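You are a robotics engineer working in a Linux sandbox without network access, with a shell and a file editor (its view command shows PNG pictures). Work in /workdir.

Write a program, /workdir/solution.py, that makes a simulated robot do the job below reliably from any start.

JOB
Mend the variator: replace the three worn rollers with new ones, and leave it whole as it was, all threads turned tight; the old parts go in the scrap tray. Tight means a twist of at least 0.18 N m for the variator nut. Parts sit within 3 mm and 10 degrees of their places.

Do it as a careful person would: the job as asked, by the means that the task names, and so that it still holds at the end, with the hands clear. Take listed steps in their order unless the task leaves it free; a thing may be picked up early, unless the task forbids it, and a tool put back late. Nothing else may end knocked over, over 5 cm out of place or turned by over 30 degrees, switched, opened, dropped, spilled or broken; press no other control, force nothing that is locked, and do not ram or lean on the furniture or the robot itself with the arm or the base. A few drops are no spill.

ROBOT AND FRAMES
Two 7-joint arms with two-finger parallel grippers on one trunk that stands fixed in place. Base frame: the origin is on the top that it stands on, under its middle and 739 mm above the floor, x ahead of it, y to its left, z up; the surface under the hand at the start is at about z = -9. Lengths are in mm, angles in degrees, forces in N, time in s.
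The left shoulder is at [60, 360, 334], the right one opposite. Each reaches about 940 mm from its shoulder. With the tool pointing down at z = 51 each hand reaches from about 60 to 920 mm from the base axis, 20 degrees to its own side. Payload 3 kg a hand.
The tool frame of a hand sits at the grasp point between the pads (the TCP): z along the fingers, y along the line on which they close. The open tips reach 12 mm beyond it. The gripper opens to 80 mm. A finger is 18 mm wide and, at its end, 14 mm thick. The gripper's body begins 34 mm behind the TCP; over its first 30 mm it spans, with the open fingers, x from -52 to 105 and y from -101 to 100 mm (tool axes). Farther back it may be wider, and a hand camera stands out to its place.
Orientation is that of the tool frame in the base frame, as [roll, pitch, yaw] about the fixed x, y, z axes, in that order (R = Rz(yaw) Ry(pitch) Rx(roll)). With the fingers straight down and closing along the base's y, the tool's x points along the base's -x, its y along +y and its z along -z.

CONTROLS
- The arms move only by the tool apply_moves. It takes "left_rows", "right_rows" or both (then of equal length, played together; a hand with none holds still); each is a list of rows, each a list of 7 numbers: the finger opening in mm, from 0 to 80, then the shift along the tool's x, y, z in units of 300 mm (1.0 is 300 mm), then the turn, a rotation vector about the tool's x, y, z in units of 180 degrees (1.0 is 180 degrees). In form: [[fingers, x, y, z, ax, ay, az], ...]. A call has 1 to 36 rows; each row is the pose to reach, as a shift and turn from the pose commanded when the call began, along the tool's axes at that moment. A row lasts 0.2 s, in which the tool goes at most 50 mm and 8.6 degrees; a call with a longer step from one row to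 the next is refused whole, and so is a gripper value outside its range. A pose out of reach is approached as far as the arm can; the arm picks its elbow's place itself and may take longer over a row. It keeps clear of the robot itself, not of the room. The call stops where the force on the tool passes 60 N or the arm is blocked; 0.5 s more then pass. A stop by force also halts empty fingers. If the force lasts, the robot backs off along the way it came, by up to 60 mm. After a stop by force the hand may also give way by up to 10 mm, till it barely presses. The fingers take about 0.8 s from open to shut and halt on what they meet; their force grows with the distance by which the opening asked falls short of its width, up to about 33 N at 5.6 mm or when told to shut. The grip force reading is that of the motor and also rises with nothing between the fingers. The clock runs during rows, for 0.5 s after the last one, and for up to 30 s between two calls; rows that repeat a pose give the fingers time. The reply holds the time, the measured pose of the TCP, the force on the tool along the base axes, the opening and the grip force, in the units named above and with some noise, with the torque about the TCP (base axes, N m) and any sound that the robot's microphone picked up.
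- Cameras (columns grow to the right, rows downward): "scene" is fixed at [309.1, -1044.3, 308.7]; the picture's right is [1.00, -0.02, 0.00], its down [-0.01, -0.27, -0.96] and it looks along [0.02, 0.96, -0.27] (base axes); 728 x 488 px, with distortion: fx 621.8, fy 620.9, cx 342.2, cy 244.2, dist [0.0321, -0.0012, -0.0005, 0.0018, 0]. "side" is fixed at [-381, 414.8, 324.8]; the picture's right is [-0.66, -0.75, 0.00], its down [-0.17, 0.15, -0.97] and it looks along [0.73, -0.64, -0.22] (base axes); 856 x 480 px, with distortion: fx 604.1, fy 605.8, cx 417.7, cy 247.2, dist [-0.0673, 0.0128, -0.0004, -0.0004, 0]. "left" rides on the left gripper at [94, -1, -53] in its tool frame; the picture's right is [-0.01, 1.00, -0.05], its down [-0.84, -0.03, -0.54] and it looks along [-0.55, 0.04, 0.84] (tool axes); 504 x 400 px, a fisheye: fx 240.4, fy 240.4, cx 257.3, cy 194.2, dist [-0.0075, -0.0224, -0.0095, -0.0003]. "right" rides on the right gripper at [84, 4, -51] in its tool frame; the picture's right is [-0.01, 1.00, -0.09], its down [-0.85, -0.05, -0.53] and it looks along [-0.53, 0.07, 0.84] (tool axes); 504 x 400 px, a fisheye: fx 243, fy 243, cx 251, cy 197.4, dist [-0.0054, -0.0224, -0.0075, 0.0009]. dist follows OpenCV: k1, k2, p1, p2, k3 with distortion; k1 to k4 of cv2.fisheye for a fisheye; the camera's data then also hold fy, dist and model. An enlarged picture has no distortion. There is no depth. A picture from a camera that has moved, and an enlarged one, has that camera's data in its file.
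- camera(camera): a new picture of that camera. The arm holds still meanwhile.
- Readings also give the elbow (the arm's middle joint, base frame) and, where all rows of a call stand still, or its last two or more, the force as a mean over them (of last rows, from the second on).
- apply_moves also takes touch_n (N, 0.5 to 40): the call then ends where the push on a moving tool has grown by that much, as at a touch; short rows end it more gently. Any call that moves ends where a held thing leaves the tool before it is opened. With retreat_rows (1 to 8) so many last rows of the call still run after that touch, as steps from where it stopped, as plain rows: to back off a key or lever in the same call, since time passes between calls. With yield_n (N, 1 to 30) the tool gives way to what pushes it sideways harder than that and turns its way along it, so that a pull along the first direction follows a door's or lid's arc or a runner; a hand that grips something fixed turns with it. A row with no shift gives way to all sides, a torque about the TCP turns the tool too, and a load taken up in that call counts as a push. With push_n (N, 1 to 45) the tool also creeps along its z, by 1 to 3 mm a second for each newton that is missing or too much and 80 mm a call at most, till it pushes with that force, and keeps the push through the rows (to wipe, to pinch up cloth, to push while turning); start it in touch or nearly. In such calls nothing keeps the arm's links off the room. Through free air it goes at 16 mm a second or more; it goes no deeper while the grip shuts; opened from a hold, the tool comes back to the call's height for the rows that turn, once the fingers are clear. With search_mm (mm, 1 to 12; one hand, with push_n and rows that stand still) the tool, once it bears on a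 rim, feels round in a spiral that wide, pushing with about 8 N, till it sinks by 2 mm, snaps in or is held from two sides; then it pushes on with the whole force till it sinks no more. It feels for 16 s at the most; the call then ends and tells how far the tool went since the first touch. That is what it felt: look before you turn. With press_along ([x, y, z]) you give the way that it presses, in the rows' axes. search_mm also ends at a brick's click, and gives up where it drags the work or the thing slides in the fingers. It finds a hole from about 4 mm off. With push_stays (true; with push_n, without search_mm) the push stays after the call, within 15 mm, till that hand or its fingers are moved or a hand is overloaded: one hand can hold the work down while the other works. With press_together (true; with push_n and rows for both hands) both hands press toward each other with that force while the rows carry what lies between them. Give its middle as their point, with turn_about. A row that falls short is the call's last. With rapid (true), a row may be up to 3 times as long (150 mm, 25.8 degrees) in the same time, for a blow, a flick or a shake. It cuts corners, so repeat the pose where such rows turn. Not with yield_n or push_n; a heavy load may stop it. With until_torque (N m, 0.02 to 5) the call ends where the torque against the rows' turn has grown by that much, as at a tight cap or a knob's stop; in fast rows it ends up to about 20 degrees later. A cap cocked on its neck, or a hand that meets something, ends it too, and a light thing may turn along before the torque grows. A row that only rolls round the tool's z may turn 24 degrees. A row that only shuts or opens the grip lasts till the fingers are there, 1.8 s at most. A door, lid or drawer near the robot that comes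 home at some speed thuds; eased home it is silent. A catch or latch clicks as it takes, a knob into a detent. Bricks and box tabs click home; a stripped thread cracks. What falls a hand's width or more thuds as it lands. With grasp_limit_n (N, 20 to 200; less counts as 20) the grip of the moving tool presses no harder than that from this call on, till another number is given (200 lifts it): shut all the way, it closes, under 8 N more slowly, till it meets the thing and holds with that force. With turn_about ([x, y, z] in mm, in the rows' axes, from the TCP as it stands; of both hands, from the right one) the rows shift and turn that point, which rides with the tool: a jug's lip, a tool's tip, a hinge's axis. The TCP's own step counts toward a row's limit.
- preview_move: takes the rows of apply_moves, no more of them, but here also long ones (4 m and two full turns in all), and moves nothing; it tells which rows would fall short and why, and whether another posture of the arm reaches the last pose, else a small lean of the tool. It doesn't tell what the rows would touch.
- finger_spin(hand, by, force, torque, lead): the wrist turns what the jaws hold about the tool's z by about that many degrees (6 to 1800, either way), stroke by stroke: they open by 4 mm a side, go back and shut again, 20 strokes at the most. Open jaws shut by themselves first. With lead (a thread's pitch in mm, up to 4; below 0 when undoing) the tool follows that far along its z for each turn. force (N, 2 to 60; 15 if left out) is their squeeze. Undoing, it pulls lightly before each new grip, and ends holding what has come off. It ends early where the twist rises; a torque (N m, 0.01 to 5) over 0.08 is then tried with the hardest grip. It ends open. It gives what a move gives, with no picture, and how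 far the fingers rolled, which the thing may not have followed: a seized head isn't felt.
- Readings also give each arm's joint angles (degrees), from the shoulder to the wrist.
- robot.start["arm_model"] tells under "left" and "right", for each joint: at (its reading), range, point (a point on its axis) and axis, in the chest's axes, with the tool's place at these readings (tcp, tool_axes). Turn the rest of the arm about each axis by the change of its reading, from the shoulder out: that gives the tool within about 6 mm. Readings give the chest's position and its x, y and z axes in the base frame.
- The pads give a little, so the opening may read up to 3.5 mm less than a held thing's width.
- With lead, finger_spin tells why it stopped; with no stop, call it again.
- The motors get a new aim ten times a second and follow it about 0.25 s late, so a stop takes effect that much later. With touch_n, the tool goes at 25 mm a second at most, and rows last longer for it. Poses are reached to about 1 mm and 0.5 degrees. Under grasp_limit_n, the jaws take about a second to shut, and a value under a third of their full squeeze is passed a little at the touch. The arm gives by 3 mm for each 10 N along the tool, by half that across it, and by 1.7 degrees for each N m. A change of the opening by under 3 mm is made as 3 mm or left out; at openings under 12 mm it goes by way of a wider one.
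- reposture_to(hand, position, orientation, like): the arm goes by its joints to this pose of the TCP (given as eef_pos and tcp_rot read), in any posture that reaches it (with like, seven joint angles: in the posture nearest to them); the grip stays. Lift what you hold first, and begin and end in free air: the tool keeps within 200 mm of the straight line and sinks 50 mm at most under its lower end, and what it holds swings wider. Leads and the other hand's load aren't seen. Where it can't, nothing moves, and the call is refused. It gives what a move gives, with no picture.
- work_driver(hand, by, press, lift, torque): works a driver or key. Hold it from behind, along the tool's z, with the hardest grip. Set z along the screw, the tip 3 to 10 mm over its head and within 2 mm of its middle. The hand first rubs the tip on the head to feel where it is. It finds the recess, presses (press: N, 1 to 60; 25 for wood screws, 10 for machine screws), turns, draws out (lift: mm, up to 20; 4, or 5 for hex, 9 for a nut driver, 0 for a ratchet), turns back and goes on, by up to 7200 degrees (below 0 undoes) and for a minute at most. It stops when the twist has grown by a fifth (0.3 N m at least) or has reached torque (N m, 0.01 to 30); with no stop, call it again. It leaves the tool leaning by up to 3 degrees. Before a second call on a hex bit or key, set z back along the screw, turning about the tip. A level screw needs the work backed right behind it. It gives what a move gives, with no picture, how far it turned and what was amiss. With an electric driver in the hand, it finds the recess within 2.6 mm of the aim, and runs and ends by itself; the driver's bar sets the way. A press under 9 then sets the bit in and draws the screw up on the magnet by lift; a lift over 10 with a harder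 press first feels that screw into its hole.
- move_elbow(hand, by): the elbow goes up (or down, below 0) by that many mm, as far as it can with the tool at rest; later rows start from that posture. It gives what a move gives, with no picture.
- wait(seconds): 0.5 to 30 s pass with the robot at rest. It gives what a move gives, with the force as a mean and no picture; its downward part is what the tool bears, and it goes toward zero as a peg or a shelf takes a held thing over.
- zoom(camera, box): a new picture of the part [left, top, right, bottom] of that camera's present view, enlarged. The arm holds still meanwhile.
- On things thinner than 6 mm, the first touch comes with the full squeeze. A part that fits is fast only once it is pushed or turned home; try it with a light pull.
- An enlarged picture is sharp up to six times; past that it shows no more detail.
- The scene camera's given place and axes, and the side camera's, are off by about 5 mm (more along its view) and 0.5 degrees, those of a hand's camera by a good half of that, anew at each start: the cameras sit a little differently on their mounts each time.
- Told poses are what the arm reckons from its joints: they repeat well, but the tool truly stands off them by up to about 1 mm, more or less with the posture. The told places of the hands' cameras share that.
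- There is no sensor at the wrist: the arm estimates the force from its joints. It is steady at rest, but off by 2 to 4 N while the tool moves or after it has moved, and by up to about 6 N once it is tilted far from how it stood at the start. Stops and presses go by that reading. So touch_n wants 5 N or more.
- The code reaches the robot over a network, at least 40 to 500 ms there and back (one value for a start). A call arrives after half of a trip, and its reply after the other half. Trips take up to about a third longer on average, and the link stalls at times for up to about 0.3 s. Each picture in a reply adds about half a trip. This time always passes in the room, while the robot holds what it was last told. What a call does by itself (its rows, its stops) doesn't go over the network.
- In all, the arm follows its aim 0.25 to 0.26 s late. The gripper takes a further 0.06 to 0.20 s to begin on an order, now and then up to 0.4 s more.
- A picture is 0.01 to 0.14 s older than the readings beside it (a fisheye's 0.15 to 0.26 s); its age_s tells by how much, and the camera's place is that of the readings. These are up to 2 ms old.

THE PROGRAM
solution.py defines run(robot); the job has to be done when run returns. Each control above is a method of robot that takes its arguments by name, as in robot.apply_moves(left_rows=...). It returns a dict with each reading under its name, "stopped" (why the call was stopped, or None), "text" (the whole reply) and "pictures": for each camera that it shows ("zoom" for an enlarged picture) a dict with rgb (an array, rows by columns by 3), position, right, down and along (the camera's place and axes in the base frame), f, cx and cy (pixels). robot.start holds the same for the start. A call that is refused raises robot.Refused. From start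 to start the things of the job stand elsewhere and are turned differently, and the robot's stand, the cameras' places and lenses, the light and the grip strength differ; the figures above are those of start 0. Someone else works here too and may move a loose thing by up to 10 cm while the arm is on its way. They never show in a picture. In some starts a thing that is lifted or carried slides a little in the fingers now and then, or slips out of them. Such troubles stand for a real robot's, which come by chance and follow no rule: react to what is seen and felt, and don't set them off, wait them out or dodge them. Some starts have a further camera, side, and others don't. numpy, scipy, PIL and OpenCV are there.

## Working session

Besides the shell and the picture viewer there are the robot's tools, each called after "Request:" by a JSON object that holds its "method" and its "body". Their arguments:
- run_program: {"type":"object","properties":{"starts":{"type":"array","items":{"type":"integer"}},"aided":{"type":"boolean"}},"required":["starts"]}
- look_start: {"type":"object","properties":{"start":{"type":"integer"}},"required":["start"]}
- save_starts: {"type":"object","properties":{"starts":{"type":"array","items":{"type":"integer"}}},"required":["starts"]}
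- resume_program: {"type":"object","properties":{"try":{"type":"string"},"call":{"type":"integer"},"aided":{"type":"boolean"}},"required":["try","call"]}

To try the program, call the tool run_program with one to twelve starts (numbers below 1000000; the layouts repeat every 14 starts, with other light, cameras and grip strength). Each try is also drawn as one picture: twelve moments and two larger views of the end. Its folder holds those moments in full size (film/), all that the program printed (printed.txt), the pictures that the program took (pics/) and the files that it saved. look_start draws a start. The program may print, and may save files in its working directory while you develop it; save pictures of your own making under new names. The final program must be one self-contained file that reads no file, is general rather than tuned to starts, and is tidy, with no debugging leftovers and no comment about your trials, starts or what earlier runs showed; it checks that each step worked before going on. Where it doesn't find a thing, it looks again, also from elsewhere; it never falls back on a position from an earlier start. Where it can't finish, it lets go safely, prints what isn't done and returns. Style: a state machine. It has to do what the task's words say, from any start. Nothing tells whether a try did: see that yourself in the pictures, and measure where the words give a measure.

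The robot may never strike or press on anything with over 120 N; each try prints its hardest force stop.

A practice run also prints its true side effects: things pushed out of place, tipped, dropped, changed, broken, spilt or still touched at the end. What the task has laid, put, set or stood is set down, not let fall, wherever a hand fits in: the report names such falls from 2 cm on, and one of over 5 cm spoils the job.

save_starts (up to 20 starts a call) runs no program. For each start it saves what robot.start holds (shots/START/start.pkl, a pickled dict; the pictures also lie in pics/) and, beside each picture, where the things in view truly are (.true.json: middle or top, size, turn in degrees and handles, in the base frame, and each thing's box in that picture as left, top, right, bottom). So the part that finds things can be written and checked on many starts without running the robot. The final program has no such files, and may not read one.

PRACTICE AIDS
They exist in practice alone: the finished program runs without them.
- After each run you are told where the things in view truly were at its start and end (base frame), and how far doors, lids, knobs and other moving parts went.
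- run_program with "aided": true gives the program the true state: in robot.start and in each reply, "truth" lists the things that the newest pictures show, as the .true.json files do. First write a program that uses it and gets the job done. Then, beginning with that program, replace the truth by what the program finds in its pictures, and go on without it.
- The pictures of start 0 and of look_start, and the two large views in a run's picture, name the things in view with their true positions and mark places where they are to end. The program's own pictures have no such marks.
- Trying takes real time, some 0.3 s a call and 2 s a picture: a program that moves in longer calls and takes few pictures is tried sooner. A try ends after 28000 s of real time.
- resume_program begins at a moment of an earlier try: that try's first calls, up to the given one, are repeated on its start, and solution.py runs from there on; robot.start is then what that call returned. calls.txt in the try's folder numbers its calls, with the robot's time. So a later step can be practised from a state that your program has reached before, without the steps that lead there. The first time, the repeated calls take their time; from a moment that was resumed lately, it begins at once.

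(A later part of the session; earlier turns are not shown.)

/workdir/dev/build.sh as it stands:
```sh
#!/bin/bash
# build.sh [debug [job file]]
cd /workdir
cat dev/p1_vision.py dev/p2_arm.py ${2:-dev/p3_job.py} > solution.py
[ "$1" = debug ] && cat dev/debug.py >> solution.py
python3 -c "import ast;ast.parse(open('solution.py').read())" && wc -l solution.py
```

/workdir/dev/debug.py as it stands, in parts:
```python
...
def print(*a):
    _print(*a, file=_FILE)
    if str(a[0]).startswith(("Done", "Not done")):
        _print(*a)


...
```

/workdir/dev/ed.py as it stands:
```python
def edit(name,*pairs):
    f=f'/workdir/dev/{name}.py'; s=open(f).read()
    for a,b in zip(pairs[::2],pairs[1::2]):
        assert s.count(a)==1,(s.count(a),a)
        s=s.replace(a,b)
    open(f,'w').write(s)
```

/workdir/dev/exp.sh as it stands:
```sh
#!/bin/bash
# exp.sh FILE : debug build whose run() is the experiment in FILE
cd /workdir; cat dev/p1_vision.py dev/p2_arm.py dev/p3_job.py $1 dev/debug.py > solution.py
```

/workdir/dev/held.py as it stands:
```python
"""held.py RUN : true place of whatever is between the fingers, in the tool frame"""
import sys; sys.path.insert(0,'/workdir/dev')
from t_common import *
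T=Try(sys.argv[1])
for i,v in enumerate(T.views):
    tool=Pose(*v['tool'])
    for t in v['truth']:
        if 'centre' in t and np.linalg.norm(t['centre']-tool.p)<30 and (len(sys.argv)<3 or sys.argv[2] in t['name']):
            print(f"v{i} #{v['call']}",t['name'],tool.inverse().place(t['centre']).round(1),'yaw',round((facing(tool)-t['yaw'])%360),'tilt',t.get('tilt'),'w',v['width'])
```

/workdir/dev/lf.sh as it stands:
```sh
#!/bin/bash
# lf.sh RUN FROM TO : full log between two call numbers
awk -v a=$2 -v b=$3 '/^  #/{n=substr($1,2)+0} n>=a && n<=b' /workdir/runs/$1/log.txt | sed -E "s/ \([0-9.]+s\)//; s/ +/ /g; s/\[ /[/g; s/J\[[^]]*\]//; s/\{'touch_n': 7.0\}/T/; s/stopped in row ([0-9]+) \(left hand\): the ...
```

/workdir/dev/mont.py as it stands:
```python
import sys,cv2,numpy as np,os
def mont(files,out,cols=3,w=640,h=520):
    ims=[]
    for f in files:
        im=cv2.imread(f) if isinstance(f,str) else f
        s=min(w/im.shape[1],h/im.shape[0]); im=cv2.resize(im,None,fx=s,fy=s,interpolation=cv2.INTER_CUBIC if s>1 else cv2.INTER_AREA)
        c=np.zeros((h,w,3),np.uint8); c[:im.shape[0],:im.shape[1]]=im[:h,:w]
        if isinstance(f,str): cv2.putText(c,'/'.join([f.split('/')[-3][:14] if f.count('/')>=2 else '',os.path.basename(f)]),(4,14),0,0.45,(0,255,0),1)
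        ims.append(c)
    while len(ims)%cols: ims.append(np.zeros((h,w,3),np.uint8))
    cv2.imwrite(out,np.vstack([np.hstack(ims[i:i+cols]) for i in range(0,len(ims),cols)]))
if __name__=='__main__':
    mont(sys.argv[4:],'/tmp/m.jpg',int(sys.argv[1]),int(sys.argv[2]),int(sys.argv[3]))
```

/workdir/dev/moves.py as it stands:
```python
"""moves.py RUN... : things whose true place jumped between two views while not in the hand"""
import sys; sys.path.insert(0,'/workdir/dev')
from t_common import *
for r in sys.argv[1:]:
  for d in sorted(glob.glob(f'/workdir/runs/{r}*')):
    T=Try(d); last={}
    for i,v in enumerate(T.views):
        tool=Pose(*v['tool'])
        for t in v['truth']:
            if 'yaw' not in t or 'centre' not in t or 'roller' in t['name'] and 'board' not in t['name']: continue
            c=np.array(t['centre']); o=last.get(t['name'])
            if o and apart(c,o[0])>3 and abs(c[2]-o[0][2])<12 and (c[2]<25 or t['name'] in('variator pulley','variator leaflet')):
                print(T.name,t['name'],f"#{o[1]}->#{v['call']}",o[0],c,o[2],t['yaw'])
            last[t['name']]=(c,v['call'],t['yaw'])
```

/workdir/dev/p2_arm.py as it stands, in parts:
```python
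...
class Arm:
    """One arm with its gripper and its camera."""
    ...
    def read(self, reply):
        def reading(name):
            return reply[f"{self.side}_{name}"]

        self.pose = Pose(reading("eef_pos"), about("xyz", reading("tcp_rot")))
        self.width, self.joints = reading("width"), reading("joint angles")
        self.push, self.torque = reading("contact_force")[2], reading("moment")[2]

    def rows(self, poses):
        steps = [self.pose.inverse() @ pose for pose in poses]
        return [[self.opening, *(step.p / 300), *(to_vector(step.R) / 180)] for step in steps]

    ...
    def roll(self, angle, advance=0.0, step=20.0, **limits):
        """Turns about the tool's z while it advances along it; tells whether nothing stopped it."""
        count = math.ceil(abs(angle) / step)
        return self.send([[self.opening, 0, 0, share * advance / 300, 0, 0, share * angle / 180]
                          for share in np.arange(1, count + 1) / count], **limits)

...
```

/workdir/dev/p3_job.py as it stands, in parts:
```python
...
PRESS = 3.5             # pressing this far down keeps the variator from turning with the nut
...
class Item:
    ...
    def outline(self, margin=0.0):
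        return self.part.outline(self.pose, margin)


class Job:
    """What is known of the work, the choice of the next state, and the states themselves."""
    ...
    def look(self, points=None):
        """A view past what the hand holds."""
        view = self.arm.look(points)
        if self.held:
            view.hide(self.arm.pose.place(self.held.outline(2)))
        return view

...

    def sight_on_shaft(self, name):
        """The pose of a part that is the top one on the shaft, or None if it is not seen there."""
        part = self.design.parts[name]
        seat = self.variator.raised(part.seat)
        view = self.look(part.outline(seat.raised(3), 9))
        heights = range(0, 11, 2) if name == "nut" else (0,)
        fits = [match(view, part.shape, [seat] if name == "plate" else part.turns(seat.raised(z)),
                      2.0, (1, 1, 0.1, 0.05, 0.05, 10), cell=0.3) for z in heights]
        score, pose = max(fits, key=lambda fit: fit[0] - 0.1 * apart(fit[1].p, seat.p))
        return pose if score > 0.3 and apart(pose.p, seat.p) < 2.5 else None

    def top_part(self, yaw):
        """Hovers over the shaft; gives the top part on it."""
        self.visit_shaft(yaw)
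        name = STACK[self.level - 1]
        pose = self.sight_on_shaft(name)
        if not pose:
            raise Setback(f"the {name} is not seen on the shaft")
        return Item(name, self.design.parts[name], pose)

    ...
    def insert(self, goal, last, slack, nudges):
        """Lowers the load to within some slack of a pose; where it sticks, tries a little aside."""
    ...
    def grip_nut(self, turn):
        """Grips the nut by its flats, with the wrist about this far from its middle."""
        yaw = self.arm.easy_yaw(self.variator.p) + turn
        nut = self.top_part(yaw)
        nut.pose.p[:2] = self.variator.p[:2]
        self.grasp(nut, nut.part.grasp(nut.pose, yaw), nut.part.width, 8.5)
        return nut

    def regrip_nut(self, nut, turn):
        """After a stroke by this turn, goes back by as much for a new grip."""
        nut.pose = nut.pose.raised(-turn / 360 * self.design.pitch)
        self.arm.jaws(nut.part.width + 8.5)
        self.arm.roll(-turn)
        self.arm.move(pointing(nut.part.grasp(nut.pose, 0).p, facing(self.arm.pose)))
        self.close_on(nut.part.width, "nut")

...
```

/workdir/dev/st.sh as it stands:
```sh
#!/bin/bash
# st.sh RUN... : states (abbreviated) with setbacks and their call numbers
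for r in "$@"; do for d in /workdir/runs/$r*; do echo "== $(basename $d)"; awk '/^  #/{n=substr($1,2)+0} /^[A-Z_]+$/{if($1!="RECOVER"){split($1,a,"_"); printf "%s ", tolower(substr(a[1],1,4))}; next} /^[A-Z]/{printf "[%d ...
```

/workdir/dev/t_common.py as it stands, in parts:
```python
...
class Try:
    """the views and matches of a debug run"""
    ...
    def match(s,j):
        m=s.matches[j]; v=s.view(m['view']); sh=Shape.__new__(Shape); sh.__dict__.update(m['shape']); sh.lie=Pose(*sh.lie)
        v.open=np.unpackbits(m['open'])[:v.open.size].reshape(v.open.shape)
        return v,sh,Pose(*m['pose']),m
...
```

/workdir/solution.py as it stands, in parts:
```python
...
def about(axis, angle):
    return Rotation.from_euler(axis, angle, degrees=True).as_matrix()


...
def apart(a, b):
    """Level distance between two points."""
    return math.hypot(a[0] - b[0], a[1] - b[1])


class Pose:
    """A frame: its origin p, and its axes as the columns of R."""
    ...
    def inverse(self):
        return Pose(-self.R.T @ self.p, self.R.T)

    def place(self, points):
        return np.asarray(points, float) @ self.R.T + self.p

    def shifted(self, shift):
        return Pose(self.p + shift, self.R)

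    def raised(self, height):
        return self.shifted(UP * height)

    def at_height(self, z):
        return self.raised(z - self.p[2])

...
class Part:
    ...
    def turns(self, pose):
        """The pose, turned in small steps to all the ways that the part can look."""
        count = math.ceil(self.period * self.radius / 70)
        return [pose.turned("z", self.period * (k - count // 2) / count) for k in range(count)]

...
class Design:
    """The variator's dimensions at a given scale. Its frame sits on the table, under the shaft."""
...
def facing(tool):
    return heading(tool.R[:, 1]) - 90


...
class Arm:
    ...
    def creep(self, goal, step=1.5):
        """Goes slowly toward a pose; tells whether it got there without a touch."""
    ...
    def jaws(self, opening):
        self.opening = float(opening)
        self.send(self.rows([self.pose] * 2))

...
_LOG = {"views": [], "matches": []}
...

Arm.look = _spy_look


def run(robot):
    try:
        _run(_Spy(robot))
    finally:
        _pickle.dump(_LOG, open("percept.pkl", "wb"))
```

View /tmp/m.jpg

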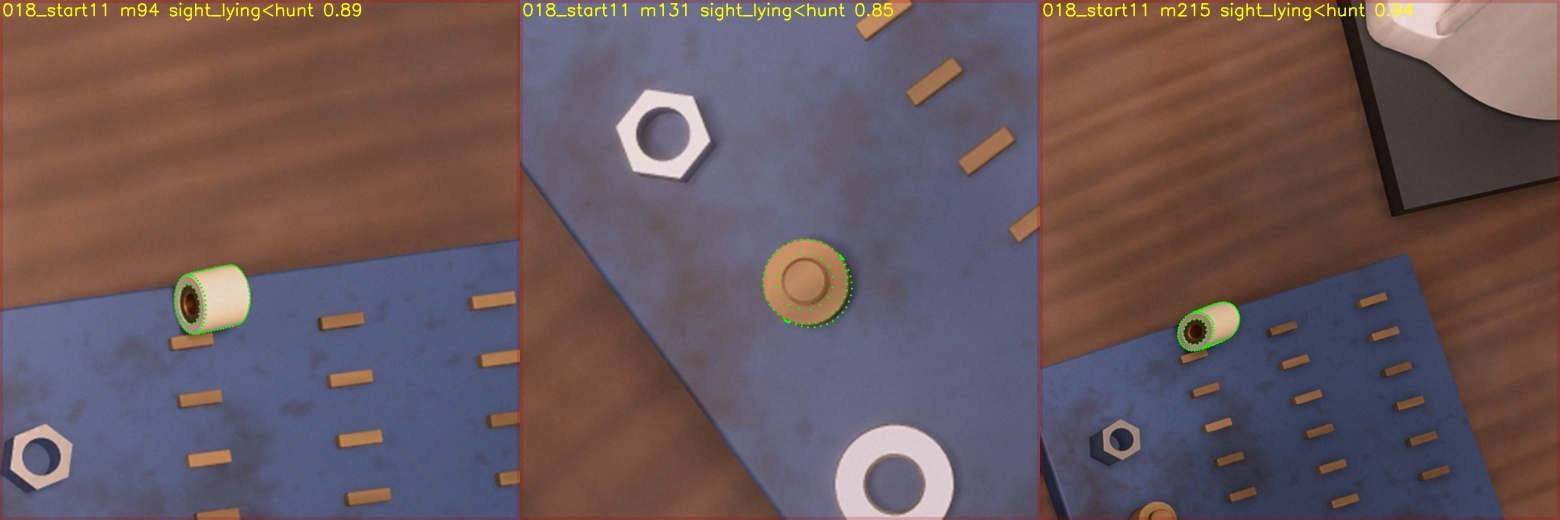

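```bash
cd /workdir && dev/lf.sh 018_start12 452 484 130; grep -n -i 'pass\|60 N' runs/018_start12/log.txt | cut -c1-250; python3 dev/held.py 018_start12 nut
```

```text
 #452 a5 t637.8 [289.5 46.4 27.8] y-69.9 l-0.4 w25.7 F[-1.4 0.2 -0.6] Mz0.14  T 
 #453 a6 t639.6 [289.7 46.3 20.2] y-69.8 l0.1 w25.7 F[-1.7 0.3 -0.1] Mz0.13  T 
 #454 a6 t641.4 [289.4 46.7 12.6] y-69.9 l0.1 w25.7 F[-0.9 0.4 0.2] Mz0.03  T 
 #455 a2 t642.6 [289.4 46.6 12.7] y-69.9 l0.1 w16.8 F[-1.1 0.4 0.4] Mz0.04  
 #456 a7 t644.5 [290.1 46.6 42.3] y-69.9 l0.1 w16.8 F[-0.4 0.5 -0.5] Mz0.07  
PUT_ON
 #457 a7 t646.5 [299.7 46.6 190.1] y-69.9 l0.1 w16.8 F[-1.8 0.7 -0.7] Mz0.14  
 #458 l repos0 t650.2 [299.6 -89.9 190. ] y32.6 l0.1 w16.8 F[-1.8 0.5 0.1] Mz0.14  
 #460 a4 t651.6 [281. -90. 133.1] y33.1 l0.1 w16.8 F[-1.2 0.7 0.9] Mz0.17  
 #461 v70 m86 variator<visit_shaft 0.78 at [280.1 -89.9 -1.2] off [-0.6 -0. 0.4] yaw -116.9 tilt 0.2
 #462 v71 m87 load<line_up 0.96 at [280.7 -90.1 118.7] off [-0.3 -0.6 -0.1] yaw 3.1 tilt 0.6
 #463 a3 t653.4 [280.8 -89.6 114.5] y33.6 l-0.5 w16.8 F[-0.4 0.1 0.7] Mz0.27  
 #464 a3 t654.6 [280.8 -89.7 110.8] y33.1 l-0.6 w16.8 F[-0.5 -0.5 0.6] Mz0.15  T 
 #465 a3 t655.8 [279.9 -89.6 107.6] y32.6 l-0.3 w16.8 F[-0.6 0.1 1. ] Mz0.18  T 
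 #466 a3 t656.9 [280.1 -89.9 103.2] y33.1 l-0.8 w16.8 F[-0.7 0.5 1.2] Mz0.04  T 
 #467 a3 t658.0 [280. -89.6 101.7] y33.1 l-0.8 w16.8 F[-1.8 1.5 2. ] Mz0.08  T STOP3
 #468 a2 t659.0 [279. -90.9 107.1] y33.0 l-0.3 w16.8 F[-0.7 2.1 1.3] Mz0.16  
 #469 a3 t660.6 [279.7 -90.5 102.4] y33.1 l-0.3 w16.8 F[-0.7 2.1 1.7] Mz0.12  T STOP3
 #470 a2 t661.5 [282.1 -88.1 107.9] y33.1 l-0.5 w16.8 F[0. 1.7 1.3] Mz0.08  
 #471 a3 t662.9 [281.1 -89.1 102.6] y32.9 l-0.5 w16.8 F[1. -2.6 -2. ] Mz0.23  T STOP3
 #472 a2 t663.9 [279.8 -88. 108.4] y33.4 l-0.7 w16.8 F[-0.5 0.7 -0.8] Mz0.06  
 #473 a4 t665.3 [279.8 -89.3 104.3] y32.9 l-0.2 w16.8 F[-0.2 -0.6 -0.4] Mz0.0  T 
 #474 a3 t666.4 [280. -89.3 102.9] y33.0 l-0.3 w16.8 F[-0.5 0.6 0.5] Mz0.13  T STOP3
 #475 a2 t667.4 [281.1 -90.3 108.1] y33.5 l-0.7 w16.8 F[-0.2 1.3 -0.2] Mz0.15  
 #476 a3 t668.5 [280.8 -91. 103.6] y32.9 l-0.3 w16.8 F[-0.2 2.3 0.9] Mz0.14  T 
 #477 a3 t669.7 [280.4 -90.7 102.8] y32.9 l-0.3 w16.8 F[-0.4 1.8 1.3] Mz0.06  T STOP3
PUT_ON: the nut does not go into its place
RECOVER
 #478 a2 t670.7 [280.4 -90.7 102.8] y32.9 l-0.3 w16.8 F[0. 1.5 1.6] Mz0.06  
 #479 a7 t672.6 [280.9 -91.3 133.9] y32.9 l-0.7 w16.8 F[-0.9 0.9 0.3] Mz-0.01  
PUT_ON
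 #481 a5 t674.2 [280.5 -89.8 133.5] y32.9 l-0.3 w16.8 F[-1.2 0.3 0.4] Mz0.09  
 #482 v72 m88 variator<visit_shaft 0.78 at [283.3 -88.3 -1.5] off [3. 1.4 0.2] yaw -116.4 tilt 0.3
 #483 v73 m89 load<line_up 0.92 at [281. -89.2 119. ] off [0.7 0.6 -0.1] yaw 2.9 tilt 1.8
 #484 a3 t675.8 [282.1 -89.1 114.1] y33.8 l-1.7 w16.8 F[-1.6 0.4 -0.5] Mz0.1  
535:  #487 l apply3 t679.5 [280.4 -89.3 102.7] y33.3 l-1.7 w16.8 F[-0.4  0.  -3.4] Mz0.2 J[76, 16, -11, 137, 3, 27, 96] {'touch_n': 7.0} stopped in row 3 (left hand): the force on the tool passed its limit at 60  
v70 #461 variator nut [-0.9 -0.5 10.1] yaw 90 tilt 0 w 16.8
v71 #462 variator nut [-0.9 -0.5 10.1] yaw 90 tilt 0 w 16.8
v72 #482 variator nut [-3.9 -0.4 11.5] yaw 90 tilt 0 w 16.8
v73 #483 variator nut [-3.9 -0.4 11.5] yaw 90 tilt 0 w 16.8
v76 #522 variator nut [ 0.6 -0.2  9.3] yaw 90 tilt 1 w 16.8
v77 #523 variator nut [ 0.6 -0.2  9.3] yaw 90 tilt 0 w 16.8
v78 #544 variator nut [-0.6 -0.3 10.6] yaw 90 tilt 1 w 16.8
v79 #545 variator nut [-0.6 -0.3 10.6] yaw 90 tilt 1 w 16.8
v82 #582 variator nut [ 0.2  0.3 10. ] yaw 90 tilt 0 w 16.8
v83 #583 variator nut [ 0.2  0.3 10. ] yaw 90 tilt 0 w 16.8
```

```bash
cd /workdir && dev/lf.sh 018_start2 655 726 120 | sed -E 's/ l-?0\.[0-9]//; s/ t[0-9.]+//' | grep -v -E 'RECOVER|variator<'
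```

```text
 #655 a18 [373.9 -200.4 129. ] y10.2 w17.2 F[1.9 -2.3 1.7] Mz0.1  
 #657 v125 m140 load<line_up 0.93 at [374.5 -200.2 114.6] off [0.7 -0.4 -0. ] yaw -20.4 tilt 0.3
 #658 a3 [373.5 -200.2 109.5] y10.2 w17.2 F[0.2 -2.2 0.2] Mz0.1  
 #659 a3 [373.5 -200.2 106.1] y10.6 w17.2 F[1.5 -1.3 -0.6] Mz0.11  T 
 #660 a3 [373. -200.9 103.6] y10.1 w17.2 F[1. -1.2 -0.3] Mz0.06  T 
 #661 a3 [374.1 -199.8 98.7] y10.6 w17.2 F[2.6 -0.5 0.5] Mz0.07  T 
 #662 a3 [373.6 -200.7 95.6] y10.6 w17.2 F[1.2 -1.2 1.9] Mz0.03  T 
 #663 a3 [373.4 -200.8 94.7] y10.7 w17.2 F[1.2 -1.3 2. ] Mz0.01  T STOP3
 #664 a2 [373.4 -200.6 94.6] y10.2 w26.2 F[1.5 -1.1 1.2] Mz0.04  
 #665 a4 [372.9 -200.4 127.8] y10.2 w26.2 F[1.2 -2.6 -1.1] Mz0.03  
 #667 a5 [374.8 -200.2 128.6] y10.2 w26.2 F[1.8 -1.9 -0.8] Mz-0.05  
 #669 v127 m142 on_shaft<top_part 0.27 at [374.1 -200.4 71.6] off [-0.3 0.2 0. ] yaw -140.0 tilt 0.0
 #669 v127 m143 on_shaft<top_part 0.34 at [372.5 -200.7 73.6] off [-1.9 -0.1 0. ] yaw -139.9 tilt 0.0
 #669 v127 m144 on_shaft<top_part 0.34 at [370.9 -201. 75.6] off [-3.5 -0.4 -0. ] yaw -139.8 tilt 0.0
 #669 v127 m145 on_shaft<top_part 0.81 at [376.8 -199.9 77.6] off [2.4 0.7 0. ] yaw -139.9 tilt 0.0
 #669 v127 m146 on_shaft<top_part 0.96 at [375. -200.3 79.6] off [0.5 0.3 0. ] yaw -139.9 tilt 0.0
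 #669 v127 m147 on_shaft<top_part 0.79 at [373.1 -200.6 81.5] off [-1.3 -0. -0. ] yaw -139.8 tilt 0.0
RUN_DOWN_NUT
 #671 a5 [374.3 -201. 128.1] y14.2 w26.2 F[2.8 -2.4 0.3] Mz-0.05  
 #673 v129 m149 on_shaft<top_part 0.28 at [374. -200.7 71.6] off [-0.1 0.1 -0. ] yaw -140.7 tilt 0.0
 #673 v129 m150 on_shaft<top_part 0.36 at [372.4 -201. 73.6] off [-1.7 -0.2 0. ] yaw -140.3 tilt 0.0
 #673 v129 m151 on_shaft<top_part 0.28 at [370.8 -201.4 75.6] off [-3.3 -0.6 -0. ] yaw -140.1 tilt 0.0
 #673 v129 m152 on_shaft<top_part 0.64 at [376.6 -199.9 77.6] off [2.6 0.9 0. ] yaw -138.4 tilt 0.0
 #673 v129 m153 on_shaft<top_part 0.97 at [374.8 -200.4 79.6] off [0.7 0.4 0. ] yaw -139.9 tilt 0.0
 #673 v129 m154 on_shaft<top_part 0.88 at [373. -200.9 81.5] off [-1.1 -0.1 -0. ] yaw -139.8 tilt 0.0
 #674 a2 [374.3 -201. 128.1] y14.2 w26.2 F[2.9 -2.3 0.4] Mz-0.03  
 #675 a3 [374.3 -200.7 106. ] y10.4 w26.2 F[1. 0. 0.7] Mz0.02  
 #676 a3 [374.2 -201. 102.3] y9.9 w26.2 F[2.3 -0.2 0.8] Mz0.17  T 
 #677 a3 [374. -201.1 97.5] y9.9 w26.2 F[2.3 -1.7 1.6] Mz0.11  T 
 #678 a3 [373.4 -200.2 93.5] y10.4 w26.2 F[1.4 -1.5 1.8] Mz0.15  T 
 #679 a2 [373.5 -200.4 93.7] y10.4 w17.2 F[1.7 -2. 2. ] Mz0.15  
 #680 a12 [373.9 -201. 92.9] y129.9 w17.2 F[-0.9 -4.4 -0.3] Mz0.03  {'until_torque': 0.15} 
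 #681 a2 [374.3 -199.9 92.9] y130.4 w26.2 F[0. -2.3 -1.4] Mz-0.04  
 #682 a12 [373.6 -200.5 93.1] y10.9 w26.2 F[1.8 -0.5 0.8] Mz-0.1  
 #683 a2 [373.7 -200.5 93.2] y10.4 w26.2 F[1.5 -0.4 0.7] Mz-0.08  
 #684 a2 [373.9 -200.5 91.8] y10.4 w17.2 F[1.3 -0.2 0.4] Mz-0.08  
 #685 a12 [373.9 -200.7 91.5] y-67.5 w17.2 F[0.7 0.2 0.4] Mz-0.09  {'until_torque': 0.15} stopped in row 6 
 #686 a2 [373.9 -200.8 91.5] y-67.7 w26.2 F[1.6 -0.1 0.6] Mz-0.08  
TIGHTEN
 #688 a6 [373.7 -200.3 128.2] y-61.0 w26.2 F[1.1 -3.4 -0.9] Mz-0.02  
 #690 v131 m156 on_shaft<top_part 0.26 at [373.7 -199.5 71.6] off [-0.6 1.1 -0. ] yaw -157.5 tilt 0.0
 #690 v131 m157 on_shaft<top_part 0.21 at [372.8 -198.1 73.6] off [-1.5 2.4 -0. ] yaw -159.4 tilt 0.0
 #690 v131 m158 on_shaft<top_part 0.53 at [375.7 -203.4 75.6] off [1.4 -2.9 0. ] yaw -156.3 tilt 0.0
 #690 v131 m159 on_shaft<top_part 0.94 at [374.8 -201.8 77.6] off [0.5 -1.3 0. ] yaw -158.0 tilt 0.0
 #690 v131 m160 on_shaft<top_part 0.94 at [373.8 -200.2 79.5] off [-0.4 0.4 -0. ] yaw -157.9 tilt 0.0
 #690 v131 m161 on_shaft<top_part 0.49 at [372.9 -198.6 81.5] off [-1.4 2. -0. ] yaw -155.4 tilt 0.0
 #691 a2 [373.7 -200.3 128.1] y-61.0 w26.2 F[1.1 -3.4 -1. ] Mz-0.02  
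 #692 a3 [374.7 -201.3 105.8] y-67.9 w26.2 F[-0.1 -2.4 1.6] Mz0.07  
 #693 a3 [374.1 -200.1 102. ] y-67.9 w26.2 F[1.5 -1.4 1.2] Mz0.02  T 
 #694 a3 [374.2 -200.5 97.5] y-67.9 w26.2 F[1.6 0.1 1.4] Mz0.08  T 
 #695 a3 [374.2 -200.9 94.3] y-67.9 w26.2 F[2.1 -0.3 1.6] Mz0.08  T 
 #696 a2 [374.2 -200.9 94.2] y-67.9 w16.9 F[2.5 -0.3 1.7] Mz0.08  
 #697 a1 [374.2 -200.9 94.2] y-67.9 w16.9 F[3.8 -3. -4.4] Mz0.07  
 #698 a2 [374.2 -200.9 94.2] y-67.9 w26.9 F[2.1 -0.4 1.6] Mz0.09  
TIGHTEN: the nut is not tight yet
 #699 a2 [374.2 -200.9 94.2] y-67.9 w26.9 F[2.1 -0.4 1.5] Mz0.06  
 #700 a7 [373.7 -200.6 132. ] y-67.9 w26.9 F[1.7 -2. -1.3] Mz-0.01  
RUN_DOWN_NUT
 #702 a15 [374.2 -201. 128. ] y13.9 w26.9 F[0.4 -2.3 0.3] Mz-0.04  
 #704 v133 m163 on_shaft<top_part 0.23 at [372.8 -200.6 71.6] off [-0.9 -0.1 -0. ] yaw -158.4 tilt 0.0
 #704 v133 m164 on_shaft<top_part 0.19 at [375.5 -201.3 73.6] off [1.8 -0.8 -0. ] yaw -139.7 tilt 0.0
 #704 v133 m165 on_shaft<top_part 0.25 at [373.4 -199.1 75.6] off [-0.4 1.4 0. ] yaw -151.8 tilt 0.0
 #704 v133 m166 on_shaft<top_part 0.94 at [375.3 -200. 77.6] off [1.5 0.5 0. ] yaw -158.0 tilt 0.0
 #704 v133 m167 on_shaft<top_part 0.93 at [373.5 -200.5 79.5] off [-0.3 0. -0. ] yaw -158.0 tilt 0.0
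 #704 v133 m168 on_shaft<top_part 0.45 at [371.7 -201.1 81.5] off [-2.1 -0.6 -0. ] yaw -157.3 tilt 0.0
 #705 a2 [374.2 -201. 128.1] y13.9 w26.9 F[0.5 -2.4 0.3] Mz-0.03  
 #706 a4 [373.8 -200.8 105.1] y-8.0 w26.9 F[1.1 -2.4 1. ] Mz0.07  
 #707 a3 [374.5 -199.6 102.3] y-7.9 w26.9 F[0.9 -1.6 0.1] Mz0.0  T 
 #708 a4 [373.4 -201.2 97.5] y-8.0 w26.9 F[1.7 -1.5 0. ] Mz-0.09  T 
 #709 a3 [373.6 -200.3 94.1] y-8.0 w26.9 F[2.1 -1.6 -0.1] Mz-0.06  T 
 #710 a2 [373.6 -200.3 94. ] y-8.0 w16.9 F[2.2 -1.9 -0.2] Mz-0.07  
 #711 a12 [373.8 -200.2 93.7] y-88.8 w16.9 F[0.6 -0.4 1.7] Mz0.18  {'until_torque': 0.15} stopped in row 5
 #712 a2 [373.8 -200.2 93.6] y-88.8 w26.9 F[0.4 -0.6 1.7] Mz0.16  
TIGHTEN
 #714 a8 [373.8 -200.4 128.8] y-60.6 w26.9 F[1.3 -1.4 0.2] Mz0.07  
 #716 v135 m170 on_shaft<top_part 0.30 at [373.3 -199.4 71.6] off [-0.7 1.4 -0. ] yaw -118.9 tilt 0.0
 #716 v135 m171 on_shaft<top_part 0.25 at [372.6 -198.1 73.6] off [-1.4 2.7 -0. ] yaw -118.5 tilt 0.0
 #716 v135 m172 on_shaft<top_part 0.65 at [375.5 -203.2 75.6] off [1.4 -2.4 0. ] yaw -119.1 tilt 0.0
 #716 v135 m173 on_shaft<top_part 0.95 at [374.5 -201.6 77.6] off [0.5 -0.7 0. ] yaw -178.5 tilt 0.0
 #716 v135 m174 on_shaft<top_part 0.91 at [373.6 -200. 79.5] off [-0.4 0.8 -0.1] yaw -118.8 tilt 0.0
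 #716 v135 m175 on_shaft<top_part 0.41 at [372.7 -198.4 81.5] off [-1.4 2.4 -0. ] yaw -120.1 tilt 0.0
 #717 a2 [373.9 -200.4 128.7] y-60.7 w26.9 F[1.3 -1.4 0.2] Mz0.06  
 #718 a5 [373.2 -200.8 103.8] y-88.7 w26.9 F[2.4 -2.1 0.9] Mz0.05  
 #719 a3 [374.7 -200.9 99.1] y-88.6 w26.9 F[2.2 -0.4 1.2] Mz0.04  T 
 #720 a3 [374. -200.7 96.8] y-88.6 w26.9 F[2.3 -0.3 2.2] Mz0.01  T 
 #721 a4 [374. -200.6 92. ] y-88.2 w26.9 F[1.9 -0.9 0.4] Mz0.01  T 
 #722 a2 [373.9 -200.7 92.1] y-88.2 w17.2 F[1.4 -1.1 0.3] Mz0.01  
 #723 a1 [373.8 -200.5 92.1] y-88.2 w17.2 F[2.8 -3.2 -6.4] Mz0.01  
 #724 a2 [373.8 -200.6 92.2] y-88.2 w26.2 F[1.9 -1.3 0.8] Mz-0.02  
TIGHTEN: the nut is not tight yet
 #725 a2 [373.8 -200.5 92.1] y-88.2 w26.2 F[1.8 -1.3 0.7] Mz-0.01  
 #726 a8 [374. -200.7 131.4] y-88.2 w26.2 F[1.1 -1.1 0.2] Mz-0.04  
RUN_DOWN_NUT
```

```bash
cd /workdir && for r in 12 2; do dev/lf.sh 018_start$r 460 640 | grep STOP | awk '{printf "%s:%s/%s ", $1,$6,$12}'; echo; done; cat > /tmp/x.py <<'E'

def run(robot):
    arm=Arm.__new__(Arm); arm.robot,arm.side=robot,"left"; arm.read(robot.start); arm.opening=0.0
    def shot():
        r=robot.zoom(camera="left",box=[215,260,295,340])
        print([(t['name'],t['centre'],t['yaw'],t['tilt']) for t in r['truth'] if 'variator' in t['name']])
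    shot()
    p=arm.pose
    for k in range(1,12):
        arm.roll(0.01,0.5)
        if k in (3,5,7,9,11): shot()
E
dev/exp.sh /tmp/x.py
```

```text
#467:101.7]/2. #469:102.4]/1.7] #471:102.6]/-2. #474:102.9]/0.5] #477:102.8]/1.3] #490:102.5]/-0.3] #493:102.1]/-0.9] #495:103.6]/-0.1] #499:101.5]/0.3] #505:12.4]/0.2] #528:101.2]/0.8] #531:101.2]/2.2] #534:101.6]/1.8] #537:102.1]/1.4] #539:101.7]/-1.2] #549:102.2]/-1.1] #552:102.4]/1. #554:102.7]/1.1] #557:103./-0.1 #559:102.9]/1.4] #565:14./-0.2 #588:101.3]/0.6] #590:103./1.1 #594:100.7]/0.5] #597:101.1]/0.3] #599:102.3]/-0.3] #605:12.2]/0.4] 
#519:79.8]/1.1] #545:99.1]/1.8] #548:99.1]/0.8] #552:98.2]/0.7] #556:97.9]/2.1] #560:97.4]/-0.6] #572:97.8]/2. #576:96./-3. #579:98.1]/2.2] #582:96.1]/2.6] #584:97.4]/-0.6] #590:10.6]/-0.6] #613:99.3]/0.5] #616:99.3]/0.1] #620:97.6]/0.5] #624:97.3]/0.9] #627:97.3]/0.5] #639:10.3]/2.1] 
```

Request:
{"method": "resume_program", "body": {"try": "018_start12", "call": 466, "aided": true}}

```text
start 12: the program ran to its end; ended at 666 s after 17 calls; force stops 0; side effects: va nut is still touched; picture: runs/019_start12/film.png
truly, at the start (base frame, mm): variator pulley middle [280.0, -88.0, 42.0], turned -117.0 degrees; cream roller middle [240.0, 260.0, 16.0], turned 166.0 degrees; cream roller middle [229.0, 215.0, 16.0], turned -10.0 degrees; cream roller middle [251.0, 305.0, 16.0], turned 166.0 degrees; ramp plate middle [280.0, -88.0, 55.0], turned -117.0 degrees; starter gear middle [280.0, -88.0, 67.0], turned -117.0 degrees; thick washer middle [280.0, -88.0, 74.0], turned -117.0 degrees; variator nut middle [280.0, -88.0, 83.0], turned 170.0 degrees; scrap tray top [324.0, -326.0, 2.0], turned -64.0 degrees; variator leaflet middle [603.0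, -18.0, 122.0], turned -94.0 degrees; black rag middle [544.0, 287.0, 15.0], its own corners [[600.0, 326.0, 10.0], [554.0, 317.0, -1.0], [579.0, 293.0, 22.0], [590.0, 277.0, -1.0]], 23% lying open; red towel middle [568.0, -367.0, 18.0], its own corners [[581.0, -369.0, -1.0], [465.0, -310.0, 1.0], [533.0, -436.0, 2.0], [638.0, -381.0, -1.0]], 20% lying open; blue roller board middle [310.0, 214.0, 7.0], turned -104.0 degrees; scrap tray middle [324.0, -326.0, 15.0], turned -64.0 degrees
truly, at the end (base frame, mm): variator pulley middle [281.0, -89.0, 42.0], turned -117.0 degrees; cream roller middle [295.0, -62.0, 41.0], turned -117.0 degrees; cream roller middle [311.0, -88.0, 41.0], turned 4.0 degrees; cream roller middle [250.0, -91.0, 41.0], turned 3.0 degrees; ramp plate middle [280.0, -90.0, 55.0], turned -117.0 degrees; starter gear middle [280.0, -90.0, 67.0], turned -107.0 degrees; thick washer middle [281.0, -90.0, 74.0], turned -123.0 degrees; variator nut middle [281.0, -89.0, 91.0], turned -57.0 degrees; worn roller middle [312.0, -303.0, 11.0], turned 111.0 degrees; worn roller middle [335.0, -355.0, 11.0], turned 111.0 degrees; worn roller middle [327.0, -331.0, 11.0], turned 111.0 degrees; scrap tray top [324.0, -328.0, 2.0], turned -65.0 degrees; scrap tray middle [324.0, -328.0, 15.0], turned -65.0 degrees; blue roller board middle [310.0, 214.0, 7.0], turned -104.0 degrees; variator leaflet middle [603.0, -18.0, 122.0], turned -94.0 degrees; red towel middle [568.0, -367.0, 18.0], its own corners [[581.0, -369.0, -1.0], [465.0, -310.0, 1.0], [533.0, -436.0, 2.0], [638.0, -381.0, -1.0]], 20% lying open
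```

```bash
cd /workdir && dev/lf.sh 019_start12 0 100 150; python3 - <<'E'
import sys,glob,cv2; sys.path.insert(0,'/workdir/dev')
from mont import mont
fs=sorted(glob.glob('/workdir/runs/019_start12/pics/*.png'))[-6:]
mont([cv2.imread(f) for f in fs],'/tmp/m.jpg',3,420,420)
E
```

```text
[('variator pulley', [281.0, -90.0, 42.0], -117.0, 0), ('variator nut', [281.0, -90.0, 93.0], -57.0, 1), ('variator leaflet', [603.0, -18.0, 122.0], -
 #2 a1 t657.8 [280.2 -89.8 103.1] y33.1 l-0.8 w16.8 F[-0.8 0.8 1.3] Mz0.05  
 #3 a1 t658.5 [279.9 -89.6 101.8] y33.1 l-0.7 w16.8 F[-1.2 1.6 0.7] Mz0.1  
 #4 a1 t659.3 [279.9 -89.6 101.8] y33.1 l-0.7 w16.8 F[-1.5 1.7 0.4] Mz0.1  
[('variator pulley', [281.0, -89.0, 42.0], -117.0, 0), ('variator nut', [281.0, -89.0, 92.0], -57.0, 0), ('variator leaflet', [603.0, -18.0, 122.0], -
 #6 a1 t660.1 [279.9 -89.6 101.8] y33.1 l-0.8 w16.8 F[-1.3 1.8 1.6] Mz0.1  
 #7 a1 t660.9 [279.9 -89.6 101.8] y33.1 l-0.7 w16.8 F[-1.2 2.2 4.3] Mz0.09  
[('variator pulley', [281.0, -89.0, 42.0], -117.0, 0), ('variator nut', [281.0, -89.0, 92.0], -57.0, 0), ('variator leaflet', [603.0, -18.0, 122.0], -
 #9 a1 t661.8 [279.9 -89.6 101.8] y33.1 l-0.7 w16.8 F[-1.1 2. 4.2] Mz0.1  
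 #10 a1 t662.5 [279.9 -89.6 101.8] y33.1 l-0.7 w16.8 F[-1.5 3. 6.7] Mz0.1  
[('variator pulley', [281.0, -89.0, 42.0], -117.0, 0), ('variator nut', [281.0, -89.0, 91.0], -57.0, 0), ('variator leaflet', [603.0, -18.0, 122.0], -
 #12 a1 t663.4 [279.9 -89.6 101.9] y33.1 l-0.7 w16.8 F[-1.5 3.2 7. ] Mz0.1  
 #13 a1 t664.1 [279.9 -89.6 101.9] y33.1 l-0.6 w16.8 F[-2.1 4.1 9.3] Mz0.1  
[('variator pulley', [281.0, -89.0, 42.0], -117.0, 0), ('variator nut', [281.0, -89.0, 91.0], -56.0, 0), ('variator leaflet', [603.0, -18.0, 122.0], -
 #15 a1 t665.0 [279.9 -89.6 101.9] y33.1 l-0.6 w16.8 F[-1.9 4. 9.1] Mz0.11  
 #16 a1 t665.7 [279.9 -89.6 101.8] y33.1 l-0.7 w16.8 F[-4.8 5.1 12.2] Mz0.13  
[('variator pulley', [281.0, -89.0, 42.0], -117.0, 0), ('variator nut', [281.0, -89.0, 91.0], -57.0, 0), ('variator leaflet', [603.0, -18.0, 122.0], -
```

View /tmp/m.jpg

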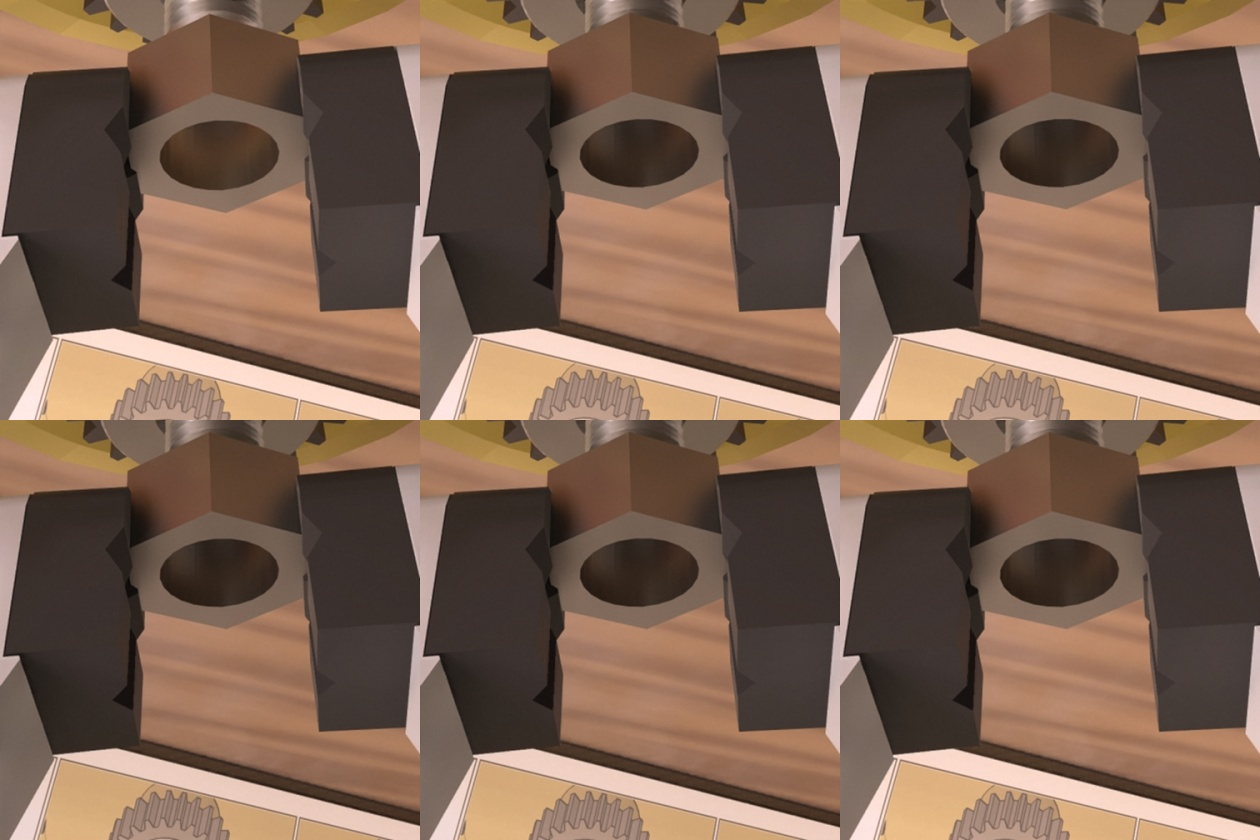

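```bash
cd /workdir && cat > /tmp/e.py <<'E'
import sys; sys.path.insert(0,'/workdir/dev')
from ed import edit
s=open('/workdir/dev/p3_job.py').read()
def block(a,b): return s[s.index(a):s.index(b)]
edit('p3_job',
block('    def sight_on_shaft','    def top_part'),'''    def sight_on_shaft(self, name):
        """The pose of a part that is the top one on the shaft, or None if it is not seen there."""
        part, travel = self.design.parts[name], 6.0 if name == "nut" else 0.0
        guess = self.variator.raised(part.seat + travel)
        view = self.look(part.outline(guess, 12))
        score, pose = match(view, part.shape, [guess] if name == "plate" else part.turns(guess),
                            2 + 1.2 * travel, (3, 3, 0.1 + travel, 0.05, 0.05, 10), cell=0.3)
        sight = pose.place(part.shape.middle) - view.camera.p
        pose = pose.shifted(sight * ((guess.p - pose.p)[:2] @ sight[:2]) / (sight[:2] @ sight[:2]))
        in_place = apart(pose.p, guess.p) < 2.5 and abs(pose.p[2] - guess.p[2]) < 2.5 + travel
        print("  on shaft", name, round(pose.p[2] - self.table - part.seat, 2))
        return (pose if travel else pose.at_height(guess.p[2])) if score > 0.3 and in_place else None

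''')
edit('debug','''Arm.look = _spy_look
''','''Arm.look = _spy_look
import zlib as _zlib, io as _io, base64 as _b64
_next_state, _init = Job.next_state, Job.__init__
_RESUME = None


class _Out(_pickle.Pickler):
    def persistent_id(self, o):
        return "robot" if isinstance(o, _Spy) else o.__name__ if isinstance(o, type) and o.__module__ == Job.__module__ else None


def _spy_next_state(self):
    state = {k: v for k, v in self.__dict__.items()}
    for arm in (self.arm, self.idle_arm):
        arm.lens = dict(arm.lens, rgb=np.zeros(np.shape(arm.lens["rgb"]), np.uint8))
    b = _io.BytesIO()
    _Out(b).dump(state)
    _LOG.setdefault("jobs", {})[self.arm.robot.n] = _zlib.compress(b.getvalue(), 1)
    return _next_state(self)


def _spy_init(self, robot):
    if not _RESUME:
        return _init(self, robot)
    u = _pickle.Unpickler(_io.BytesIO(_zlib.decompress(_b64.b64decode(_RESUME[1]))))
    u.persistent_load = lambda name: robot if name == "robot" else globals()[name]
    self.__dict__.update(u.load())
    robot.n = _RESUME[0]
    exec(_RESUME[2], globals(), dict(job=self))


Job.next_state, Job.__init__ = _spy_next_state, _spy_init
''')
E
python3 /tmp/e.py
cat > dev/resume.py <<'E'
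"""resume.py RUN CALL [code] : debug build that starts from the job state saved at or before CALL"""
import sys,pickle,base64,subprocess,zlib
jobs=pickle.load(open(f'/workdir/runs/{sys.argv[1]}/percept.pkl','rb'))['jobs']
n=max(k for k in jobs if k<=int(sys.argv[2]))
subprocess.run(['/workdir/dev/build.sh','debug'])
open('/workdir/solution.py','a').write(f"\n_RESUME = ({n}, {base64.b64encode(zlib.compress(zlib.decompress(jobs[n]),9))!r}, {' '.join(sys.argv[3:])!r})\n")
print('resume at call',n)
E
python3 - <<'E'
import sys; sys.path.insert(0,'/workdir/dev')
from t_common import *
T=Try('018_start12'); v=T.views[71]; m=Pose(*v['tool']).inverse()@Pose(*v['camera'])
st=pickle.load(open('/workdir/shots/12/start.pkl','rb'))
lens={k:(x.tolist() if hasattr(x,'tolist') else x) for k,x in st['pictures']['left'].items() if k!='rgb'}
import json
open('/tmp/x0.py','w').write(f'''

def make(robot):
    lens=dict({lens!r},rgb=np.zeros((400,504,3)))
    robot.start=dict(robot.start,pictures=dict(left=lens,right=lens),arm_model={json.dumps(st['arm_model'],default=lambda a:a.tolist())})
    job=Job(robot); job.arm.mount=Pose({m.p.tolist()},np.array({m.R.tolist()})); job.arm.opening=0.0; job.arm.headroom=133
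    job.design=Design(0.9476); job.table=-1.7; job.measured=True; job.variator=Pose((280.3,-89.7,-1.7),about("z",-117))
    return job
''')
E
grep CAL runs/018_start12/log.txt
cat /tmp/x0.py - > /tmp/x.py <<'E'

def run(robot):
    job=make(robot); arm=job.arm
    arm.roll(240,job.design.pitch*240/360+1)
    print("LIFTS",arm.creep(arm.pose.raised(7),step=1))
    arm.jaws(26)
    nut=job.grip_nut(120)
    while nut.pose.p[2]-job.table-nut.part.seat>1.9:
        arm.roll(240,job.design.pitch*240/360,until_torque=0.3)
        job.regrip_nut(nut,240)
    arm.jaws(26)
    nut=job.grip_nut(120)
    arm.roll(1,PRESS)
    zero=arm.torque
    for k in range(24):
        arm.roll(10,0.05)
        if arm.torque-zero>0.15: break
    for k in range(16):
        arm.roll(2.5)
    arm.jaws(27)
    job.top_part(facing(arm.pose))
E
dev/exp.sh /tmp/x.py
```

```text
  CAL [-1.7 -0.1  2.3] 0.9473 [279.9 -88.3  -0.1] -1.55
```

Request:
{"method": "resume_program", "body": {"try": "018_start12", "call": 467, "aided": true}}

```text
start 12: the program crashed; ended at 658 s after 0 calls; force stops 0; side effects: va nut is still touched; picture: runs/020_start12/film.png
truly, at the start (base frame, mm): variator pulley middle [280.0, -88.0, 42.0], turned -117.0 degrees; cream roller middle [240.0, 260.0, 16.0], turned 166.0 degrees; cream roller middle [229.0, 215.0, 16.0], turned -10.0 degrees; cream roller middle [251.0, 305.0, 16.0], turned 166.0 degrees; ramp plate middle [280.0, -88.0, 55.0], turned -117.0 degrees; starter gear middle [280.0, -88.0, 67.0], turned -117.0 degrees; thick washer middle [280.0, -88.0, 74.0], turned -117.0 degrees; variator nut middle [280.0, -88.0, 83.0], turned 170.0 degrees; scrap tray top [324.0, -326.0, 2.0], turned -64.0 degrees; variator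 leaflet middle [603.0, -18.0, 122.0], turned -94.0 degrees; black rag middle [544.0, 287.0, 15.0], its own corners [[600.0, 326.0, 10.0], [554.0, 317.0, -1.0], [579.0, 293.0, 22.0], [590.0, 277.0, -1.0]], 23% lying open; red towel middle [568.0, -367.0, 18.0], its own corners [[581.0, -369.0, -1.0], [465.0, -310.0, 1.0], [533.0, -436.0, 2.0], [638.0, -381.0, -1.0]], 20% lying open; blue roller board middle [310.0, 214.0, 7.0], turned -104.0 degrees; scrap tray middle [324.0, -326.0, 15.0], turned -64.0 degrees
truly, at the end (base frame, mm): variator pulley middle [281.0, -89.0, 42.0], turned -117.0 degrees; ramp plate middle [280.0, -90.0, 55.0], turned -117.0 degrees; starter gear middle [281.0, -90.0, 67.0], turned -107.0 degrees; thick washer middle [281.0, -90.0, 74.0], turned -123.0 degrees; variator nut middle [281.0, -89.0, 92.0], turned -57.0 degrees; worn roller middle [312.0, -303.0, 11.0], turned 111.0 degrees; worn roller middle [335.0, -355.0, 11.0], turned 111.0 degrees; worn roller middle [327.0, -331.0, 11.0], turned 111.0 degrees; scrap tray top [324.0, -328.0, 2.0], turned -65.0 degrees; scrap tray middle [324.0, -328.0, 15.0], turned -65.0 degrees; blue roller board middle [310.0, 214.0, 7.0], turned -104.0 degrees; variator leaflet middle [603.0, -18.0, 122.0], turned -94.0 degrees; red towel middle [568.0, -367.0, 18.0], its own corners [[581.0, -369.0, -1.0], [465.0, -310.0, 1.0], [533.0, -436.0, 2.0], [638.0, -381.0, -1.0]], 20% lying open
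bot_link.py", line 75, in <module>
  File "solution.py", line 1694, in run
    _run(_Spy(robot))
    ~~~~^^^^^^^^^^^^^
  File "solution.py", line 1568, in run
    job=make(robot); arm=job.arm
  File "solution.py", line 1562, in make
    robot.start=dict(robot.start,pictures=dict(left=lens,right=lens),arm_model={"left": {"at": [22.44, 9.13, 4.23, 118.3, -0.93, 52.63, 27.26], "range": [[-164.0, 164.0], [-99.0, 99.0], [-164.0, 164.0], [6.0, 174.0], [-164.0, 164.0], [-33.0, 179.0], [-209.0, 119.0]], "point": [[60.0, 360.0, 0.0], [60.0, 360.0, 0.0], [106.3, 340.9, 312.0], [179.1, 304.2, 299.0], [495.7, 143.4, 131.3], [495.7, 143.4, 131.3], [574.0, 103.3, 24.3]], "axis": [[0.0, 0.0, -1.0], [0.3818, 0.9242, 0.0], [-0.1466, 0.0606, -0.9873], [0.448, 0.894, -0.0117], [-0.707, 0.3623, 0.6073], [0.4569, 0.8895, 0.0013], [-0.0002, -0.0013, 1.0]], "slides": [false, false, false, false, false, false, false], "tcp": [574.1, 103.4, -75.7], "tool_axes": [[-1.0, -0.0013, -0.0002], [-0.0013, 1.0, 0.0013], [0.0002, 0.0013, -1.0]]}, "right": {"at": [1.74, -0.56, 0.62, 116.08, 0.01, 64.5, 2.36], "range": [[-164.0, 164.0], [-99.0, 99.0], [-164.0, 164.0], [6.0, 174.0], [-164.0, 164.0], [-33.0, 179.0], [-209.0, 119.0]], "point": [[60.0, -360.0, 0.0], [60.0, -360.0, 0.0], [56.9, -360.1, 316.0], [139.3, -356.7, 316.8], [521.1, -341.0, 225.9], [521.1, -341.0, 225.9], [609.0, -337.4, 118.9]], "axis": [[0.0, 0.0, 1.0], [-0.0303, 0.9995, 0.0], [-0.0098, -0.0003, 1.0], [-0.0412, 0.9992, -0.0001], [0.9017, 0.0371, -0.4307], [-0.0411, 0.9992, 0.0001], [-0.0002, 0.0001, -1.0]], "slides": [false, false, false, false, false, false, false], "tcp": [609.0, -337.3, 18.9], "tool_axes": [[-1.0, 0.0001, 0.0002], [0.0001, 1.0, 0.0001], [-0.0002, 0.0001, -1.0]]}})
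                                                                                                                                                                                                                                                                                                                                                                                                                                                                                                                                                                                                                                                 ^^^^^
NameError: name 'false' is not defined. Did you mean: 'False'?
```

```bash
cd /workdir && sed -i 's/false/False/g' /tmp/x.py /tmp/x0.py && dev/exp.sh /tmp/x.py
```

```text
(no output)
```

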